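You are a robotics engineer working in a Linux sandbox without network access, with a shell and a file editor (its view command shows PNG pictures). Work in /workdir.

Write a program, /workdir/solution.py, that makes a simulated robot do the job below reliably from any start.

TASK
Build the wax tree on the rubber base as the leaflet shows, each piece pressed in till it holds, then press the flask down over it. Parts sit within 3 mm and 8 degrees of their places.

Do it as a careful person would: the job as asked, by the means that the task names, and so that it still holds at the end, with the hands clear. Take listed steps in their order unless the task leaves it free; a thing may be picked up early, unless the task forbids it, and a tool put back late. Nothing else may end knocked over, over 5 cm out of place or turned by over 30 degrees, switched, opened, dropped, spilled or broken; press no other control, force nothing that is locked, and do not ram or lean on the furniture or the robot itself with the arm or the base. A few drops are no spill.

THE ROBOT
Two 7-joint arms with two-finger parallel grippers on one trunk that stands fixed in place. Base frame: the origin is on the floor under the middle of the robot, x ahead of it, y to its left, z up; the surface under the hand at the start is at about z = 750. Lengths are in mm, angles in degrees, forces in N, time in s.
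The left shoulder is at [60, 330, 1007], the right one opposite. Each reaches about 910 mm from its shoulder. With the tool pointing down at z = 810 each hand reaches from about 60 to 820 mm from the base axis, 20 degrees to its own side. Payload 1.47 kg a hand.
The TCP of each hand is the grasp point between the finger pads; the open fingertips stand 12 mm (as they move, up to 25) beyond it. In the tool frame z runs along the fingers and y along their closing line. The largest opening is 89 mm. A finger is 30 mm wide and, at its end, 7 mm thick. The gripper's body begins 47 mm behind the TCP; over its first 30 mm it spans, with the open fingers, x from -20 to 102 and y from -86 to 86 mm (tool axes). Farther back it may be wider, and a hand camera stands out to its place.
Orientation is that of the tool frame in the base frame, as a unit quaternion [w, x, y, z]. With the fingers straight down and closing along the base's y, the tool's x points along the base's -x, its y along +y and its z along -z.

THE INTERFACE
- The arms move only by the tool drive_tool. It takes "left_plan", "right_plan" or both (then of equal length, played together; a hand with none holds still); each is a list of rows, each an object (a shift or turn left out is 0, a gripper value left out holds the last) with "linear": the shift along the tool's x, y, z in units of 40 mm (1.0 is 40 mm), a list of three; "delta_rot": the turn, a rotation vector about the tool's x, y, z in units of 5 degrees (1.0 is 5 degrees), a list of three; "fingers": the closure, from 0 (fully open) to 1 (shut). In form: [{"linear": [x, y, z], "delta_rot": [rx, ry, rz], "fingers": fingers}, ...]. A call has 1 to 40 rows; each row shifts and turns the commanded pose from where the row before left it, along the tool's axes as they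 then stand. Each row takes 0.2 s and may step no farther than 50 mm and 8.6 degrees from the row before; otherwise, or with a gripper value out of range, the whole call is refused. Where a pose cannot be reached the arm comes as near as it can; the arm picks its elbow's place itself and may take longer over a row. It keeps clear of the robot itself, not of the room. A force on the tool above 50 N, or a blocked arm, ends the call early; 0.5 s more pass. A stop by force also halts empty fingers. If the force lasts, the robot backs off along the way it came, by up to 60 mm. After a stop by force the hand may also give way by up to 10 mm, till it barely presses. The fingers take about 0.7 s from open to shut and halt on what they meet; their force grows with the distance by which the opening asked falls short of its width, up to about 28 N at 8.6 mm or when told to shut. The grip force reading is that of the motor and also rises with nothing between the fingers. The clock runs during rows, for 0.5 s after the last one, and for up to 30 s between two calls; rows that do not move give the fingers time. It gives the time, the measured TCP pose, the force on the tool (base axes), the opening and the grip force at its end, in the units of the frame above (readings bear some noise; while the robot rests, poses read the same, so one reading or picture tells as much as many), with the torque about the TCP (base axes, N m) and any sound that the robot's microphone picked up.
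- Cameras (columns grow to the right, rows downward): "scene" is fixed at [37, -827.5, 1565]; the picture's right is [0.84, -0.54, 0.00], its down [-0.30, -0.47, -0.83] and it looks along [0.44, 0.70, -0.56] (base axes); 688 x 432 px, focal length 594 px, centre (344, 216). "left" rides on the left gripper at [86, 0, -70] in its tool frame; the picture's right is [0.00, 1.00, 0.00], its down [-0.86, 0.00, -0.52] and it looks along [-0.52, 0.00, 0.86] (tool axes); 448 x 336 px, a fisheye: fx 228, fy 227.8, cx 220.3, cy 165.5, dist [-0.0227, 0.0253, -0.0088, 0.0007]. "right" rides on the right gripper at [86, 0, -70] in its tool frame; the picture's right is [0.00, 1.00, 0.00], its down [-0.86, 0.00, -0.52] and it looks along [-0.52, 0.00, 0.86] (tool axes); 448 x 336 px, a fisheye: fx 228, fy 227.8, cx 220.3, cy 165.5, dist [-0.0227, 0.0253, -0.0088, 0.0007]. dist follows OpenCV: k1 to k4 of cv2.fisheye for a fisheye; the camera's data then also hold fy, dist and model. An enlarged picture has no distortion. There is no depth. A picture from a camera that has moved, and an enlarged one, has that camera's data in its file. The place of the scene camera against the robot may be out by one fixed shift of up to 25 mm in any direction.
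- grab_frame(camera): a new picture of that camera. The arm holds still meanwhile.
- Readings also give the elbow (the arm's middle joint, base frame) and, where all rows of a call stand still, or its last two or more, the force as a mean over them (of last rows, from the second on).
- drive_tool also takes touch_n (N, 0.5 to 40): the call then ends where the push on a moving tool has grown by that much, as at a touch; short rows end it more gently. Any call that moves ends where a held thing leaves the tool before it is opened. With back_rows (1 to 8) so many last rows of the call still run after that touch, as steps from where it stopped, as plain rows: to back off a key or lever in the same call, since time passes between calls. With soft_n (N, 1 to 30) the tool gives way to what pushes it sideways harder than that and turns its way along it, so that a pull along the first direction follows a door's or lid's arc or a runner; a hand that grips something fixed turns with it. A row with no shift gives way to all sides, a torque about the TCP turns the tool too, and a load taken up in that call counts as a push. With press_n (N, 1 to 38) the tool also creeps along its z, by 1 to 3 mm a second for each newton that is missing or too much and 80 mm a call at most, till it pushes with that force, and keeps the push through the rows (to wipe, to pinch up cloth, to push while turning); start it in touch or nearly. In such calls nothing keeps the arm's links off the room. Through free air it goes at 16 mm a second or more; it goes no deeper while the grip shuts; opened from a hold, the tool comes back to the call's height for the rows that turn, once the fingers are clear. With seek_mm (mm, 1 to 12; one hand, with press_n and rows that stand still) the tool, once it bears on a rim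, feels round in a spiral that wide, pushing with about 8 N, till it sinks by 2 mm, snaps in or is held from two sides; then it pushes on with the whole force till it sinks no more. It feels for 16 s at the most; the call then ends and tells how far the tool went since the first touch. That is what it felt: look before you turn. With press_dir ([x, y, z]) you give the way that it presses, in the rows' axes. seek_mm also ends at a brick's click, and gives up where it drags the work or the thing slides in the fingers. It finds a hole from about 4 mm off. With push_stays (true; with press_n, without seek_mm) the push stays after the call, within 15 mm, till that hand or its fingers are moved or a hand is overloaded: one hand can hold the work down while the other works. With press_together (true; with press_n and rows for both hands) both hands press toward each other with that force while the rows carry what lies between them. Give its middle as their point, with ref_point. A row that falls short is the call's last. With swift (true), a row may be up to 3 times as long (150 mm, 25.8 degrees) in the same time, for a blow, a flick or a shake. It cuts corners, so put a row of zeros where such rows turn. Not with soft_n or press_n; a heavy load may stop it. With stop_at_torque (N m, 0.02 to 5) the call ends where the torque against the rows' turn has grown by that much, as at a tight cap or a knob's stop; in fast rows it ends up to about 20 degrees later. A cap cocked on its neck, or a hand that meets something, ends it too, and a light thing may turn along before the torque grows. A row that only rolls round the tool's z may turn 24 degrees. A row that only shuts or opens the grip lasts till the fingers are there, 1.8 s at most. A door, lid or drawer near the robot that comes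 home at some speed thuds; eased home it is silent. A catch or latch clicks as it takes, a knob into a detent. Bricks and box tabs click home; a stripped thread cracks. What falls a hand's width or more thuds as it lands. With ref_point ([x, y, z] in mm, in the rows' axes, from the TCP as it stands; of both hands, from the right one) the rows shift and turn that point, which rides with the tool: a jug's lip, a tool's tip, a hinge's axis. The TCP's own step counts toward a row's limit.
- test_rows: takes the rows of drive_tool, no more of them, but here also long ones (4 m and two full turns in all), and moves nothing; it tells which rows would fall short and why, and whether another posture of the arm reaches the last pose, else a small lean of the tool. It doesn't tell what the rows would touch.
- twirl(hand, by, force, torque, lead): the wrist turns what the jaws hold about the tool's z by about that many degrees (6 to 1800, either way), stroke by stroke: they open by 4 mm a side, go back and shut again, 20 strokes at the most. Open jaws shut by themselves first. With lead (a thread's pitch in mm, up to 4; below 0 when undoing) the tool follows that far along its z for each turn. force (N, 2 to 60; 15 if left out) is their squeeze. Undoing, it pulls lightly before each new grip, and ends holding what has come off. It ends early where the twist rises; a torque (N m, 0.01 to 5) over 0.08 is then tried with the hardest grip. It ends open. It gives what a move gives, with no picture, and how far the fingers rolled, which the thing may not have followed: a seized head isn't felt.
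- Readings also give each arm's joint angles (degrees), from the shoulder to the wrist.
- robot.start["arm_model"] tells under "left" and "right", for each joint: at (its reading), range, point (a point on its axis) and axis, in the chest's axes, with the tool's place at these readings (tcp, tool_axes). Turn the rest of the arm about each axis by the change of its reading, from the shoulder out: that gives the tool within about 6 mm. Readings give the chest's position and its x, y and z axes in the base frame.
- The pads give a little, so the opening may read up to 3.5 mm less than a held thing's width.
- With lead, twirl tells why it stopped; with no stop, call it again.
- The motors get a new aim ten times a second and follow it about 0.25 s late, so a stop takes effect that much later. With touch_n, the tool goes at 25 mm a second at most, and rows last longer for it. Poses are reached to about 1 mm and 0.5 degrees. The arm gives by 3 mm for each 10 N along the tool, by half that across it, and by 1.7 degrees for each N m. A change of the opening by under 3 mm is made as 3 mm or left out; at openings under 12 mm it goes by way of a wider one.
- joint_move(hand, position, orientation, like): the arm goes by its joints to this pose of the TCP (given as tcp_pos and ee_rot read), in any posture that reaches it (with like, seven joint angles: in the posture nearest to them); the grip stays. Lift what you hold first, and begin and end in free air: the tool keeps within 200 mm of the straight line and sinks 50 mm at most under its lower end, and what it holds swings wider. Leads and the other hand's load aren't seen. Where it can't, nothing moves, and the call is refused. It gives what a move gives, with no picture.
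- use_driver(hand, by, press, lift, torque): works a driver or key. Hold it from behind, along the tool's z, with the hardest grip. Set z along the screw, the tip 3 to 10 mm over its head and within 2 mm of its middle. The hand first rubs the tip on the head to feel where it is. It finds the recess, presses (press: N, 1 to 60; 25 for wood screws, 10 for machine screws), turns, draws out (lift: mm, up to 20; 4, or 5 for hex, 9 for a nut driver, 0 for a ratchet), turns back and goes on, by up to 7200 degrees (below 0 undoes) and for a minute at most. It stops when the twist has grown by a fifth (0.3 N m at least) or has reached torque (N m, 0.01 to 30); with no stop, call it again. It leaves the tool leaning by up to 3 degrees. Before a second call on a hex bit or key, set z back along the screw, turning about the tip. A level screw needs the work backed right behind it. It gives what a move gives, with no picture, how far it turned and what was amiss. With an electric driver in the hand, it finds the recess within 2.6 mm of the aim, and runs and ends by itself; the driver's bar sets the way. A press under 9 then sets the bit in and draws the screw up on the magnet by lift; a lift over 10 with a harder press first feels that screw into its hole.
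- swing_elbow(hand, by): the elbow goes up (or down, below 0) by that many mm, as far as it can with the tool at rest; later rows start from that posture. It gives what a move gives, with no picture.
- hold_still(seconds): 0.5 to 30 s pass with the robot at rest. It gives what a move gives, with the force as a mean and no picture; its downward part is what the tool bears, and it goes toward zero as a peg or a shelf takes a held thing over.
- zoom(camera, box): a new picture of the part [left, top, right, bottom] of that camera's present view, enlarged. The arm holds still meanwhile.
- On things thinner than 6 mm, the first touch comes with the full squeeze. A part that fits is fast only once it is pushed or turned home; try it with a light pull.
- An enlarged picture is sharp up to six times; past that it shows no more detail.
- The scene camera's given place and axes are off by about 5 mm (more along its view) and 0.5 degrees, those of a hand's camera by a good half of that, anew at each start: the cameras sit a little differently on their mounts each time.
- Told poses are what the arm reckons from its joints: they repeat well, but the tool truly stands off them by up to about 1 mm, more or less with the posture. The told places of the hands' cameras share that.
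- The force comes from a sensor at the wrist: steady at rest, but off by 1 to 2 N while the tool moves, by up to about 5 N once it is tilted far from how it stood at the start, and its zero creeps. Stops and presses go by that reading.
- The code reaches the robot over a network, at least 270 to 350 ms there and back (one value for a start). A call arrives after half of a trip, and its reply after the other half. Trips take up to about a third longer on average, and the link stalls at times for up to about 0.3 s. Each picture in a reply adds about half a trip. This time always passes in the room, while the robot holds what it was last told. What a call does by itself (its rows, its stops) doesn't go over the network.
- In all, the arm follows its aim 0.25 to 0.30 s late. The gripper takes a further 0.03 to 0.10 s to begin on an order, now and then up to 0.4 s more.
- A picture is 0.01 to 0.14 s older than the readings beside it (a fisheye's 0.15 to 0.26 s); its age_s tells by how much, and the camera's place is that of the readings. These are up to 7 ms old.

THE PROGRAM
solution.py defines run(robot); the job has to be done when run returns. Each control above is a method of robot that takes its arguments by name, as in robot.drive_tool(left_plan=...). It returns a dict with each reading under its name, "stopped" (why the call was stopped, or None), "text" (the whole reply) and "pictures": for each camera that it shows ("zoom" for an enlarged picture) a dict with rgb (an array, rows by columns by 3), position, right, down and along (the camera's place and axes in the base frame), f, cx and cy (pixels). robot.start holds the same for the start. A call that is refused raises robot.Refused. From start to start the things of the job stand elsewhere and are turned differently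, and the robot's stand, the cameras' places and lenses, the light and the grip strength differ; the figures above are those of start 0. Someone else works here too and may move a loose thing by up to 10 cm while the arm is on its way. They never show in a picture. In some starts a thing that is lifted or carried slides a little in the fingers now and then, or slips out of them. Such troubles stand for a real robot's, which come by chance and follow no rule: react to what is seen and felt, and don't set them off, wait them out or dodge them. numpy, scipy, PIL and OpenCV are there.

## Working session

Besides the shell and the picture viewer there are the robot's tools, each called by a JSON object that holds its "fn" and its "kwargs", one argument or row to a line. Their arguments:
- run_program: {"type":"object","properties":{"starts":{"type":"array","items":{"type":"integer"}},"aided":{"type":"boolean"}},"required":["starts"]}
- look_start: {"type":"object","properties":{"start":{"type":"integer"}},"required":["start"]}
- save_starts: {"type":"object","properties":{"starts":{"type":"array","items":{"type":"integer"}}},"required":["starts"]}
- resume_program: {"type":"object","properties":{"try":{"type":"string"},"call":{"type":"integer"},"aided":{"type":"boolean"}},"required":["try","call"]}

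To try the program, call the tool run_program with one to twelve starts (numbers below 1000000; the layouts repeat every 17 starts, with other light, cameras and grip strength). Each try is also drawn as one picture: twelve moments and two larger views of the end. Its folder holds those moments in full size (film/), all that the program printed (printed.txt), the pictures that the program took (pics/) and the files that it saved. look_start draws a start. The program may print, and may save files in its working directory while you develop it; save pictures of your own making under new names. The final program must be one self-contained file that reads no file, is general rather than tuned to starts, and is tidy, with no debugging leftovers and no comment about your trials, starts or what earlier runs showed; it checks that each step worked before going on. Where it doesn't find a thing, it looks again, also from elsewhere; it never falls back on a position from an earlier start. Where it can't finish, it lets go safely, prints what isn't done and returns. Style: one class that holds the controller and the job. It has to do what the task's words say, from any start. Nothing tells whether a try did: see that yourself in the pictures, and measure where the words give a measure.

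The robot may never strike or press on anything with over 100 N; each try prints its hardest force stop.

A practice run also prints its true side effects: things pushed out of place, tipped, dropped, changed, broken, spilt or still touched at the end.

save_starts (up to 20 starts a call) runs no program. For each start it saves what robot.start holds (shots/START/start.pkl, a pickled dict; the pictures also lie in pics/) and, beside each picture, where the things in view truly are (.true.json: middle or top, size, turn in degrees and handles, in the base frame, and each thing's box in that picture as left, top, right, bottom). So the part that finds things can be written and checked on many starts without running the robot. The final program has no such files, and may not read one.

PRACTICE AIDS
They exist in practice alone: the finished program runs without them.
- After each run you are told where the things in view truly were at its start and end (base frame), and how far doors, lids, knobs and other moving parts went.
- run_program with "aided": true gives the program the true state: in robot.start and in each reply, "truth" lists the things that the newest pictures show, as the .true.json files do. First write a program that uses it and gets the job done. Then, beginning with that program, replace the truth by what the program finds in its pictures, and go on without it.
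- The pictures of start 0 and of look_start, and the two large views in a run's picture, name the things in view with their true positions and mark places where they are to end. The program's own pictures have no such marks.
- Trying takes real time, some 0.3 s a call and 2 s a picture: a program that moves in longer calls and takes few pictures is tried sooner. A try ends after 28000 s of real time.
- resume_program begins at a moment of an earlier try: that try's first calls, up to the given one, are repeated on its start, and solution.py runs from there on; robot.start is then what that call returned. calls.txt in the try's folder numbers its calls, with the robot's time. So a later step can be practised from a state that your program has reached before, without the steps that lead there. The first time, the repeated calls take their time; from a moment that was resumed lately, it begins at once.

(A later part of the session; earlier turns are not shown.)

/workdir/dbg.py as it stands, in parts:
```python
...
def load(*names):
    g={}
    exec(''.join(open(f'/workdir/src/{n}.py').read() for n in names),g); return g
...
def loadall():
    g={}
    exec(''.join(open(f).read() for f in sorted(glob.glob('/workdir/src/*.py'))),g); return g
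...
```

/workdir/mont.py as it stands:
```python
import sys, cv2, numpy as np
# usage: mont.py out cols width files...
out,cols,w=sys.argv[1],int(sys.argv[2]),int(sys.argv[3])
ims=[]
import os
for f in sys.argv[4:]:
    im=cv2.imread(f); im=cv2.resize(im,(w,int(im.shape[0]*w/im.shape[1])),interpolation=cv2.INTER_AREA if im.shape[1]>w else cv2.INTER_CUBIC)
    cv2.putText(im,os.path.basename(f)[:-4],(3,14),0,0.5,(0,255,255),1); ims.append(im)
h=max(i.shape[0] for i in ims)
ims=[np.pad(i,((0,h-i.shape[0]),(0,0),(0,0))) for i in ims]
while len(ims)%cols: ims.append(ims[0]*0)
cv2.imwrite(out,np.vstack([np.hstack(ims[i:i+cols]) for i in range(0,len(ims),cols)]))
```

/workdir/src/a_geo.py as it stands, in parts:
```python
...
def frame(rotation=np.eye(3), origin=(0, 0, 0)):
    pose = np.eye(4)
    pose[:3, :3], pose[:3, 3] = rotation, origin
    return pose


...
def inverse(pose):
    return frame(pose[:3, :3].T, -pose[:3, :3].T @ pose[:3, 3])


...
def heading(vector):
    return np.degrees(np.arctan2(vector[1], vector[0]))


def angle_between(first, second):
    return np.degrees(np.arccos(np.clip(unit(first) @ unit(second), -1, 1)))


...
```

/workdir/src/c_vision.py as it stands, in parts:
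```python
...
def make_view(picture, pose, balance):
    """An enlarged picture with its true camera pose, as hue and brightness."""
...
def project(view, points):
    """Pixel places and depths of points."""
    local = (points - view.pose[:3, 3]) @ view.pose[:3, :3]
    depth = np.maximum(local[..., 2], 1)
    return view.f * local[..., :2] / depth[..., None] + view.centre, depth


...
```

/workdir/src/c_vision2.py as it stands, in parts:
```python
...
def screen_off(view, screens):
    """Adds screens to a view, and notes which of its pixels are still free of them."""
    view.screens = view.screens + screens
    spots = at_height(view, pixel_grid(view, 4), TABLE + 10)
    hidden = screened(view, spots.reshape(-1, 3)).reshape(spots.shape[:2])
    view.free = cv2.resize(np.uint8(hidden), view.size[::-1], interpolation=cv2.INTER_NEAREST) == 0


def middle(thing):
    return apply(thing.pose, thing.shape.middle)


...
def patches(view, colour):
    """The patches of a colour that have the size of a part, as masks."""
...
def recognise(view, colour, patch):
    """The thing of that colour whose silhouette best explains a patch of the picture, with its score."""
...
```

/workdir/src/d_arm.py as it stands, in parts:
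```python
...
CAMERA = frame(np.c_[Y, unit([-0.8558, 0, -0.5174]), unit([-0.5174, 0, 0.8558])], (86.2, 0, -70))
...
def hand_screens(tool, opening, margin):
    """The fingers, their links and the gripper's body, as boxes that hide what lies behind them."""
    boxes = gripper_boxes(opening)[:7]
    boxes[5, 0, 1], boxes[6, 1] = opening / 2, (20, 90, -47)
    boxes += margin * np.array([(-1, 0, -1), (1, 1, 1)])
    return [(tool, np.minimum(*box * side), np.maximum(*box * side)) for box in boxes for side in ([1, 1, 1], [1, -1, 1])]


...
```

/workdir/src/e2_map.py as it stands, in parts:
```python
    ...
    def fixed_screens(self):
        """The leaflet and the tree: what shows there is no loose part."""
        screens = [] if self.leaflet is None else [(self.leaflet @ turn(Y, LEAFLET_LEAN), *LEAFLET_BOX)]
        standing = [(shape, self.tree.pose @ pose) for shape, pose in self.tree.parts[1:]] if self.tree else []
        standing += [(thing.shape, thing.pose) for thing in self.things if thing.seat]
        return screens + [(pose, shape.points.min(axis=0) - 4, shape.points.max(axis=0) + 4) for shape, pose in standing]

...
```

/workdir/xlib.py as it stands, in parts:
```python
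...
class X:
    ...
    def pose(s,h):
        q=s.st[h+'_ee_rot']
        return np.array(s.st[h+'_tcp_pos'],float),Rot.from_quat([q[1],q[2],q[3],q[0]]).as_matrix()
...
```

```bash
cd /workdir; grep -v "fit \|sight_up\|touch row" runs/020_start0/log.txt | cut -c1-200; tail -22 runs/020_start0/log.txt | cut -c1-200
```

```text
[42 0] === part 1 stem
[46 79] locate  stem [557.6 143.8 756.3] tilt 90 s0.89 m0.99 (3s)
[46 79] route  stem seat 1 grasps left room 3.5 1.0 ease 14 z[ 0.4  0.7 -0.5] take[ 7 36  0 99 32 62 45] put[ 92  35 -44 127 -37  55 138] (1s)
[55 97]   lower True l [564.7 152.9 779.2] o19.2 F[-0.1 -0.3  0.9] (1s)
[56 98]  pick True l [564.7 152.9 779.2] o12.9 F[0.1 0.  0.2] (6s)
[58 100]  lift True l [564.8 152.8 804.1] o12.9 F[-0.1 -0.2 -0.3] (2s)
[69 119]   lower True l [454.8 144.8 795.2] o12.9 F[ 0.3 -0.7 -0.1] tip[-0.9 -0.2 14.8] (2s)
[69 119]  insert True l [454.8 144.8 795.2] o12.9 F[ 0.3 -0.7 -0.1] (10s)
[72 122] move True l [461.4 120.  810.4] o16.6 F[ 0.1 -0.9  0.1] (20s)
[72 122] === part 1 stem
[72 122] locate  stem [449.4 167.7 778.5] tilt 0 s0.00 m0.86 (0s)
[72 122] route  stem home 1 grasps left room 5.1 5.5 ease 25 z[ 0. -0. -1.] take[ 22   7   0 138   0  34 -53] put[ 22   7   0 138   0  34 -53] (1s)
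[81 139]  pick True l [448.9 167.8 805.9] o12.9 F[ 0.   0.1 -0.1] (6s)
[82 140]  twist True l [449.  167.8 805.9] o12.9 F[ 0.  -0.1  0.2] (1s)
[83 143]   heard: snap 16
[83 143]  press True l [449.8 167.4 804.4] o12.9 F[-6.1  2.2 17. ] tip[ 1.  -0.4  7.6] (2s)
[86 147] move True l [448.5 167.7 826.7] o16.6 F[-0.2 -0.2 -0.1] (10s)
[86 147] === part 2 red tier
[90 153] locate  red tier [626.2 397.  792.5] tilt 1 s0.85 m0.98 (3s)
[90 153] route  red tier home 2 grasps left room 5.0 6.0 ease 25 z[ 0. -0. -1.] take[  -8   29    1  103    0   46 -130] put[ 22   3   0 137   0  39 -62] (1s)
[99 168]  pick True l [626.3 397.9 811.3] o12.9 F[ 0.1 -0.3 -0.1] (5s)
[101 170]  lift True l [626.2 397.1 836. ] o12.9 F[ 0.  -0.1 -0.3] (2s)
[114 189]   lower True l [449.6 166.4 837.4] o12.9 F[-0.2  0.   1.2] tip[ 0.3 -0.2 40.2] (2s)
[114 189]  insert True l [449.6 166.4 837.4] o12.9 F[-0.2  0.   1.2] (12s)
[115 191]   heard: snap 16
[115 191]  press True l [450.5 165.9 835.1] o12.9 F[-5.2  2.  16.6] tip[ 1.2 -0.7 37.9] (2s)
[118 195] move True l [449.3 165.6 857.7] o16.6 F[ 0.  -0.3 -0.2] (23s)
[118 195] === part 3 band
[122 201] locate  band [594.9  24.  771.9] tilt 0 s0.92 m1.00 (3s)
[122 201] route  band home 3 grasps left room 3.7 1.3 ease 25 z[-0. -0. -1.] take[ 29  38   0  90   0  50 119] put[ 21   6   0 131   0  41 -70] (1s)
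[131 218]  pick True l [595.5  22.6 800.9] o5.9 F[-0.1 -0.3  1.3] (6s)
[133 220]  lift True l [595.4  22.8 825.6] o5.9 F[ 0.  -0.3 -0.3] (2s)
[144 238]   lower True l [477.5 165.2 841.5] o5.9 F[ 0.1 -0.4  1.2] tip[26.9 -0.1 47.2] (3s)
[144 238]  insert True l [477.5 165.2 841.5] o5.9 F[ 0.1 -0.4  1.2] (13s)
[145 241]   heard: snap 16
[145 241]  press True l [479.5 164.3 837.7] o5.9 F[-3.1  0.9 15.8] tip[29.  -1.  43.4] (2s)
[148 245] move True l [478.2 163.7 858.8] o12.9 F[-0.5  0.2 -0.1] (26s)
[148 245] === part 4 band
[152 250] locate  band [516.1  23.4 771.9] tilt 0 s0.93 m1.00 (2s)
[152 250] route  band home 4 grasps left room 3.7 5.0 ease 25 z[ 0.  0. -1.] take[ 33  27   0 109   0  43 122] put[ 18   2   0 137   0  40 105] (1s)
[161 264]  pick True l [515.4  27.7 801.5] o5.9 F[-0.4 -0.2  0.3] (5s)
[163 267]  lift True l [515.9  27.6 826.3] o5.9 F[-0.2  0.   0. ] (2s)
[176 287]   lower True l [461.3 195.7 842.1] o5.9 F[-0.2  0.1  1.6] tip[ 8.1 26.5 46.5] (2s)
[176 287]  insert True l [461.3 195.7 842.1] o5.9 F[-0.2  0.1  1.6] (14s)
[177 289]   heard: snap 16
[177 289]  press True l [463.2 195.8 839.3] o5.9 F[-2.5  2.7 15.8] tip[10.2 26.5 43.7] (2s)
[180 294] move True l [461.  193.5 860.9] o12.9 F[-0.2  0.   0.2] (25s)
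[180 294] === part 5 band
[184 299] locate  band [435.9  23.6 771.9] tilt 0 s0.93 m1.00 (2s)
[184 299] route  band home 5 grasps left room 3.7 5.2 ease 25 z[ 0. -0. -1.] take[ 39  17   0 124   0  37 -51] put[ 25   5   0 133   0  40 -68] (1s)
[193 315]  pick True l [434.9  21.2 800.5] o5.9 F[-0.6  0.1  0.2] (5s)
[195 317]  lift True l [434.6  21.2 825.5] o5.9 F[-0.4 -0.1 -0.1] (2s)
[208 335]   lower True l [457.2 139.3 840.7] o5.9 F[-0.3 -0.1  1.4] tip[  8.8 -25.9  46.7] (2s)
[208 335]  insert True l [457.2 139.3 840.7] o5.9 F[-0.3 -0.1  1.4] (13s)
[209 338]   heard: snap 16
[209 338]  press True l [458.7 138.2 838. ] o5.9 F[-2.9  0.2 15.1] tip[ 10.6 -26.9  44. ] (2s)
[212 342] move True l [457.3 141.6 859.6] o12.9 F[-0.1  0.1  0.3] (25s)
[212 342] === part 6 band
[216 348] locate  band [475.1 -24.3 771.9] tilt 0 s0.93 m1.00 (2s)
[216 348] route  band home 6 grasps left room 3.7 3.5 ease 25 z[ 0. -0. -1.] take[ 42  27  -1 109   0  43 129] put[ 20  -1   0 142   0  39 -73] (1s)
[225 365]  pick True l [475.4 -28.6 800.7] o5.9 F[-0.5 -0.2  0.5] (5s)
[227 367]  lift True l [475.6 -29.2 825.3] o5.9 F[-0.3 -0.1  0.1] (2s)
[240 389]   lower True l [430.7 189.7 841.4] o5.9 F[-0.6 -0.1  1.4] tip[-22.4  16.2  45.6] (3s)
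[240 389]  insert True l [430.7 189.7 841.4] o5.9 F[-0.6 -0.1  1.4] (16s)
[241 392]   heard: snap 16
[241 392]  press True l [430.9 189.6 839.2] o5.9 F[-5.7  3.4 15.7] tip[-22.2  16.1  43.4] (2s)
[244 396] move True l [430.3 190.7 861.3] o12.9 F[-0.2  0.   0.2] (27s)
[244 396] === part 7 band
[248 402] locate  band [554.9 -24.2 771.9] tilt 0 s0.91 m1.00 (2s)
[248 402] route  band home 7 grasps left room 3.7 3.5 ease 25 z[-0. -0. -1.] take[ 35  36   0  93   0  49 -54] put[ 26   0   0 139   0  39 112] (1s)
[257 416]  pick True l [555.9 -21.7 800.4] o5.9 F[-0.2 -0.4  0.9] (5s)
[259 418]  lift True l [555.8 -22.2 825.6] o5.9 F[-0.3 -0.2  0. ] (2s)
[270 438]   lower True l [429.3 151.6 841.2] o5.9 F[-0.4  0.   1.3] tip[-21.7 -15.1  46.8] (2s)
[270 438]  insert True l [429.3 151.6 841.2] o5.9 F[-0.4  0.   1.3] (16s)
[271 441]   heard: snap 16
[271 441]  press True l [430.1 150.2 838.4] o5.9 F[-5.8  0.7 15.4] tip[-20.8 -16.4  44.1] (2s)
[274 445] move True l [429.4 149.9 861.2] o12.9 F[-0.4 -0.2  0.2] (28s)
[305 492] survey None  (30s)
[305 492] === part 8 yellow tier
[309 511] locate  yellow tier [665.7 200.1 773.4] tilt 0 s0.76 m1.00 (5s)
[309 511] route  yellow tier home 8 grasps left room 4.9 6.0 ease 25 z[ 0.  0. -1.] take[  11   39    0   89    0   50 -120] put[ 22  -1   0 134   0  47 -85] (1s)
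[318 526]  pick True l [667.  200.1 797. ] o12.9 F[-0.5 -0.1  1. ] (5s)
[320 528]  lift True l [666.6 199.8 822.2] o12.9 F[-0.2 -0.4 -0.3] (1s)
[331 545]   lower False l [451.7 168.1 882.5] o12.9 F[-0.5 -0.7  2.6] tip[-0.3 -0.2 84.6] (2s)
[331 545]  insert True l [451.7 168.1 882.5] o12.9 F[-0.5 -0.7  2.6] (10s)
[333 551]   heard: snap 24
[333 551]  press True l [455.3 166.9 880.6] o13.3 F[-4.2  0.6 24.3] tip[ 3.6 -1.6 82.7] (4s)
[336 555] move True l [452.1 168.1 897. ] o16.6 F[-0.4 -0.7 -0.1] (22s)
[336 555] === part 9 signet
[340 563] locate  signet [379.3 341.2 753.7] tilt 83 s0.84 m0.99 (3s)
[340 563] route  signet seat 9 grasps left room 3.5 4.1 ease 13 z[-0.7 -0.7 -0.1] take[ -2  -3   0 158   0  24  25] put[  -6   54    1   78   46  118 -134] (6s)
[349 584]   lower True l [383.6 343.5 775. ] o27.8 F[-0.4 -0.6  0.5] (1s)
[350 585]  pick True l [383.6 343.6 775.2] o20.4 F[-0.3 -0.3  0.7] (7s)
[352 587]  lift True l [383.9 342.8 799.9] o20.4 F[-0.4 -0.4 -0.1] (2s)
[363 606]   lower False l [492.6 185.4 868.4] o20.4 F[-0.3 -0.5  0.2] tip[26.9  0.4 91.8] (1s)
[363 606]  insert True l [492.6 185.4 868.4] o20.4 F[-0.3 -0.5  0.2] (11s)
[366 609] move True l [510.5 210.  870.8] o24.8 F[-0.2 -0.4 -0.1] (21s)
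[366 609] === part 9 signet
[366 609] locate  signet [479.  167.2 859.3] tilt 0 s0.00 m0.99 (0s)
[366 609] route  signet home 9 grasps left room 3.7 2.4 ease 25 z[-0.  0. -1.] take[ 21   2   0 126   0  50 -22] put[ 22   2   0 127   0  50 -67] (0s)
[375 624]  pick True l [485.6 162.3 894. ] o9.2 F[-0.4 -0.7  0.3] (5s)
[376 626]  twist True l [479.9 159.6 894.2] o9.2 F[-0.2 -0.4  0.5] (1s)
[377 629]   heard: snap 16
[377 629]  press True l [484.2 158.  890.7] o9.2 F[ 1.1  0.4 15.7] tip[32.1 -1.9 87.6] (2s)
[380 634] move True l [480.4 159.3 909.6] o13.7 F[-0.3 -0.2  0.2] (11s)
[380 634] === part 10 signet
[384 639] locate  signet [576.4 214.5 753.9] tilt 83 s0.85 m0.99 (2s)
[384 639] route  signet seat 10 grasps left room 3.5 4.0 ease 15 z[-0.5 -0.9 -0.1] take[ 12  27   0 114   0  38  85] put[ -12   43    1   98   50  108 -138] (6s)
[393 661]   lower True l [579.7 220.  775. ] o27.8 F[-0.2 -0.6  1.1] (1s)
[394 662]  pick True l [579.7 220.  775.2] o20.0 F[-0.1 -0.5  1.1] (8s)
[396 664]  lift True l [579.7 220.  800.3] o20.0 F[-0.1 -0.7  0.6] (2s)
[397 667]   !! REFUSED joint_move it found no way there; nothing moved
[397 667]  insert !! False l [579.2 221.9 990.9] o20.0 F[-0.3 -0.5  0.4] (2s)
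[397 667] move !! False l [579.2 221.9 990.9] o20.0 F[-0.3 -0.5  0.4] (11s)
[397 667] END
[371 618]   fit sight_thing | m0.85 n969 0.1 0.2 -0.1 -0.0 0.0 -0.5 | m0.94 n113 -0.1 0.1 0.0 -0.1 0.7 0.5
[373 620]   fit sight_thing | m0.88 n859 0.6 -0.0 -0.2 -0.0 0.0 0.1 | m0.97 n118 0.2 0.0 0.0 -0.2 0.8 0.6
[375 624]  pick True l [485.6 162.3 894. ] o9.2 F[-0.4 -0.7  0.3] (5s)
[376 626]  twist True l [479.9 159.6 894.2] o9.2 F[-0.2 -0.4  0.5] (1s)
[377 629]   heard: snap 16
[377 629]  press True l [484.2 158.  890.7] o9.2 F[ 1.1  0.4 15.7] tip[32.1 -1.9 87.6] (2s)
[380 634]  fit sight_thing | m0.82 n905 -0.0 0.1 -0.2 -0.0 0.1 -0.5 | m1.00 n125 0.1 -0.4 -0.1 0.9 0.2 -1.0
[380 634] move True l [480.4 159.3 909.6] o13.7 F[-0.3 -0.2  0.2] (11s)
[380 634] === part 10 signet
[384 639] locate  signet [576.4 214.5 753.9] tilt 83 s0.85 m0.99 (2s)
[384 639] route  signet seat 10 grasps left room 3.5 4.0 ease 15 z[-0.5 -0.9 -0.1] take[ 12  27   0 114   0  38  85] put[ -12   43    1   98   50  108 -138] (6s)
[389 654]   fit sight_thing | m0.98 n288 0.3 -0.1 -1.0 -1.7 1.2 0.0
[391 656]   fit sight_thing | m1.00 n278 -0.0 -0.6 -0.9 0.1 -0.2 0.1
[393 661]    touch row 7 
[393 661]   lower True l [579.7 220.  775. ] o27.8 F[-0.2 -0.6  1.1] (1s)
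[394 662]  pick True l [579.7 220.  775.2] o20.0 F[-0.1 -0.5  1.1] (8s)
[396 664]   fit examine | m0.92 n333 -1.1 0.2 0.9 -0.9 -0.3 0.5
[396 664]  lift True l [579.7 220.  800.3] o20.0 F[-0.1 -0.7  0.6] (2s)
[397 667]   !! REFUSED joint_move it found no way there; nothing moved
[397 667]  insert !! False l [579.2 221.9 990.9] o20.0 F[-0.3 -0.5  0.4] (2s)
[397 667] move !! False l [579.2 221.9 990.9] o20.0 F[-0.3 -0.5  0.4] (11s)
[397 667] END
```

```bash
cd /workdir; head -3 runs/020_start0/calls.txt | cut -c1-150; tail -2 runs/020_start0/calls.txt | cut -c1-150; cat > st.py <<'E'
import pickle,sys,glob,re,numpy as np
from dbg import *
G=loadall(); globals().update(G)
run=sys.argv[1]
for n in sys.argv[2:]:
    s=pickle.load(open(f'runs/{run}/state_{n}.pkl','rb'))
    print(n,'wall',s['wall'],'front %.0f'%s['front'],'tree',None if s['tree'] is None else (s['tree'].pose[:2,3].round(1),round(heading(s['tree'].pose[:3,0]),1)),'; '.join('%s %s t%.0f s%.2f'%(t.kind,np.int32(middle(t)),angle_between(t.pose[:3,2],Z),t.score) for t in s['things']))
E
python3 st.py 019_start0 38; python3 st.py 020_start0 42 86 118 148 244
```

```text
1 3.3 s joint_move
2 4.7 s drive_tool
3 9.4 s joint_move
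396 664.8 s zoom
397 667.3 s drive_tool
38 wall 586.0 front 697 tree None base [449 165 762] t0 s0.98; signet [574 216 753] t85 s0.85; band [594  24 771] t1 s0.83; band [554 -24 771] t0 s0.81; signet [689 110 753] t85 s0.79; signet [396 -51 753] t85 s0.79; band [513  23 771] t0 s0.75; signet [693  44 753] t85 s0.75; flask [ 613 -151  794] t90 s0.73; band [433  23 771] t0 s0.72; stem [557 142 756] t90 s0.72; band [474 -24 771] t0 s0.68; red tier [626 399 778] t3 s0.68; signet [378 338 753] t85 s0.59; dome [509 -56 754] t82 s0.58
42 wall 586.0 front 697 tree (array([448.8, 166.7]), np.float64(0.0)) signet [574 216 753] t85 s0.85; band [594  24 771] t1 s0.83; band [554 -24 771] t0 s0.81; signet [689 110 753] t85 s0.79; signet [396 -51 753] t85 s0.79; band [513  23 771] t0 s0.75; signet [693  44 753] t85 s0.75; flask [ 613 -151  794] t90 s0.73; band [433  23 771] t0 s0.72; stem [557 142 756] t90 s0.72; band [474 -24 771] t0 s0.68; red tier [626 399 778] t3 s0.68; signet [378 338 753] t85 s0.59; dome [509 -56 754] t82 s0.58
86 wall 586.0 front 697 tree (array([449.2, 167.3]), np.float64(-1.6)) signet [576 215 753] t86 s0.88; band [594  24 771] t1 s0.83; band [554 -24 771] t0 s0.81; signet [689 110 753] t85 s0.79; signet [396 -51 753] t85 s0.79; band [513  23 771] t0 s0.75; signet [693  44 753] t85 s0.75; flask [ 613 -151  794] t90 s0.73; band [433  23 771] t0 s0.72; band [474 -24 771] t0 s0.68; red tier [626 399 778] t3 s0.68; signet [378 338 753] t85 s0.59; dome [509 -56 754] t82 s0.58
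118 wall 586.0 front 697 tree (array([449.6, 168.3]), np.float64(-2.0)) signet [576 215 753] t86 s0.88; band [594  24 771] t1 s0.83; band [554 -24 771] t0 s0.81; signet [689 110 753] t85 s0.79; signet [396 -51 753] t85 s0.79; band [513  23 771] t0 s0.75; signet [693  44 753] t85 s0.75; flask [ 613 -151  794] t90 s0.73; band [433  23 771] t0 s0.72; band [474 -24 771] t0 s0.68; signet [378 338 753] t85 s0.59; dome [509 -56 754] t82 s0.58
148 wall 586.0 front 697 tree (array([451.7, 168.3]), np.float64(-3.1)) band [554 -24 771] t1 s0.87; band [514  24 771] t1 s0.87; signet [576 215 753] t86 s0.88; signet [689 110 753] t85 s0.79; signet [396 -51 753] t85 s0.79; signet [693  44 753] t85 s0.75; flask [ 613 -151  794] t90 s0.73; band [433  23 771] t0 s0.72; band [474 -24 771] t0 s0.68; signet [378 338 753] t85 s0.59; dome [509 -56 754] t82 s0.58
244 wall 586.0 front 697 tree (array([451.4, 167.9]), np.float64(-3.4)) signet [397 -50 753] t85 s0.89; band [555 -24 771] t1 s0.90; dome [511 -55 754] t81 s0.90; signet [576 215 753] t86 s0.88; signet [689 110 753] t85 s0.79; signet [693  44 753] t85 s0.75; flask [ 613 -151  794] t90 s0.73; signet [378 338 753] t85 s0.59
```

```bash
cd /workdir; ls runs/019_start0/pics/*zoom.png | head -12 | xargs -n1 basename | tr '\n' ' '; cd runs/019_start0/pics; python3 /workdir/mont.py /workdir/v/m.jpg 3 448 $(ls *zoom.png | sed -n '3p;4p;7p;8p;9p;10p')
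```

```text
006_zoom.png 008_zoom.png 011_zoom.png 017_zoom.png 025_zoom.png 027_zoom.png 029_zoom.png 035_zoom.png 040_zoom.png 046_zoom.png 051_zoom.png 056_zoom.png 
```

View /workdir/v/m.jpg

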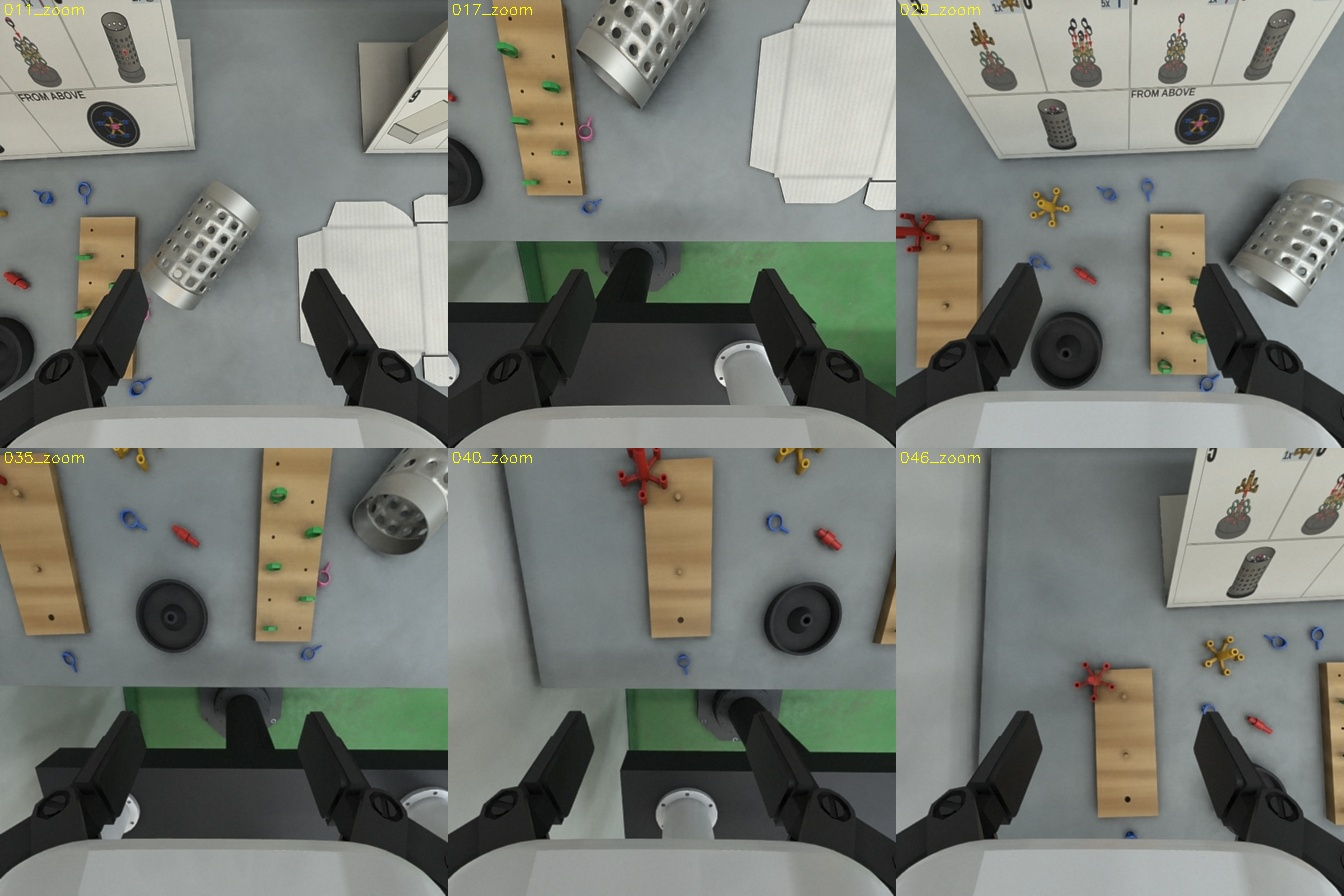

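```bash
cd /workdir; cat runs/019_start0/pics/029_zoom.json | head -c 700; echo; sed -n '22,26p' runs/019_start0/calls.txt; cat dbg.py; cat > replay.py <<'E'
from dbg import *
import glob, json, os
G=loadall(); globals().update(G)
np.set_printoptions(precision=2,suppress=True,linewidth=160)
def state(run,n=None):
    f=f'runs/{run}/state_{n}.pkl' if n else sorted(glob.glob(f'runs/{run}/state_*.pkl'),key=os.path.getmtime)[0]
    b=object.__new__(WaxTreeBuilder); vars(b).update(pickle.load(open(f,'rb'))); return b
def view_of(run,num,hand,opening=88.8):
    f=f'runs/{run}/pics/{num:03d}_zoom'; p=json.load(open(f+'.json')); p['rgb']=cv2.imread(f+'.png')[:,:,::-1].copy()
    told=frame(Rotation.from_matrix(np.c_[p['right'],p['down'],p['along']]).as_matrix(),p['position'])
    v=make_view(p,told@hand.mount,hand.balance); v.tool=told@inverse(CAMERA); screen_off(v,hand_screens(v.tool,opening,.7)); return v
E
cat > t.py <<'E'
from replay import *
b=state('019_start0'); L=b.hands[0]; print(L.balance)
for n in (29,46):
    v=view_of('019_start0',n,L); screen_off(v,b.fixed_screens())
    px=np.int32(project(v,np.array([668,202,760.]))[0]); 
    crop=v.hue[px[1]-15:px[1]+15,px[0]-15:px[0]+15].reshape(-1,2); print(np.percentile(crop[crop[:,1]<.25],[10,50,90],axis=0).T)
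    for p in patches(v,'yellow'):
        t=recognise(v,'yellow',p); print(n,p.sum(),middle(t),t.score,t.match)
E
python3 t.py
```

```text
{"position": [620.8, 89.7, 1080.3], "right": [0.0019, -1.0, 0.0012], "down": [-0.9986, -0.0019, -0.0533], "along": [0.0533, -0.001, -0.9986], "f": 203.9, "cx": 224.5, "cy": 224.9, "age_s": 0.158}
22 34.6 s zoom
23 36.4 s drive_tool
24 36.7 s zoom
25 38.3 s drive_tool
26 40.2 s joint_move
import pickle, numpy as np, cv2
np.set_printoptions(precision=2,suppress=True,linewidth=170)
def load(*names):
    g={}
    exec(''.join(open(f'/workdir/src/{n}.py').read() for n in names),g); return g
def overlay(G,view,placed,k=1):
    im=cv2.resize(view.rgb[:,:,::-1].copy(),None,fx=k,fy=k,interpolation=cv2.INTER_CUBIC)
    for o in G['outlines'](view,placed):
        if len(o[0]):
            for u,v in G['project'](view,o[0])[0]: cv2.circle(im,(int((u+.5)*k),int((v+.5)*k)),0 if k<2 else 1,(255,255,0),-1)
    return im
def grid(ims,cols,out,w=None):
    if w: ims=[cv2.resize(i,(w,w*i.shape[0]//i.shape[1]),interpolation=cv2.INTER_AREA) for i in ims]
    ims=list(ims)
    while len(ims)%cols: ims.append(ims[0]*0)
    cv2.imwrite(out,np.vstack([np.hstack(ims[i:i+cols]) for i in range(0,len(ims),cols)]))
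def survey(n):
    return pickle.load(open(f'/workdir/runs/{9 if n<9 else 10:03d}_start{n}/log.pkl','rb'))
def toview(G,l,bal=(1,1,1)):
    v=G['make_view'](l['pic'],l['pose'],bal); v.tool=l['tool']; return v
import glob,json
def loadall():
    g={}
    exec(''.join(open(f).read() for f in sorted(glob.glob('/workdir/src/*.py'))),g); return g
def truths(n):
    T=[]
    for l in survey(n):
        for t in l['truth']:
            if not any(t['name']==u['name'] and t['centre']==u['centre'] for u in T): T.append(t)
    return T
[1.02 0.98 1.  ]
[[0.41 0.45 0.49]
 [0.13 0.19 0.24]]
29 22 [689.46 188.15 773.1 ] 0.0 0.0
29 193 [666.7  199.21 771.45] 0.295497980280589 0.8311688311688312
29 24 [653.64 219.82 773.1 ] 0.0 0.0
29 21 [642.63 194.13 773.1 ] 0.0 0.0
[[0.42 0.45 0.5 ]
 [0.13 0.2  0.23]]
46 22 [688.69 189.21 773.1 ] 0.0 0.0
46 13 [683.62 218.94 773.1 ] 0.0 0.0
46 186 [665.5  198.33 770.19] 0.24240601503759396 0.7333333333333333
46 12 [640.11 195.81 773.1 ] 0.0 0.0
```

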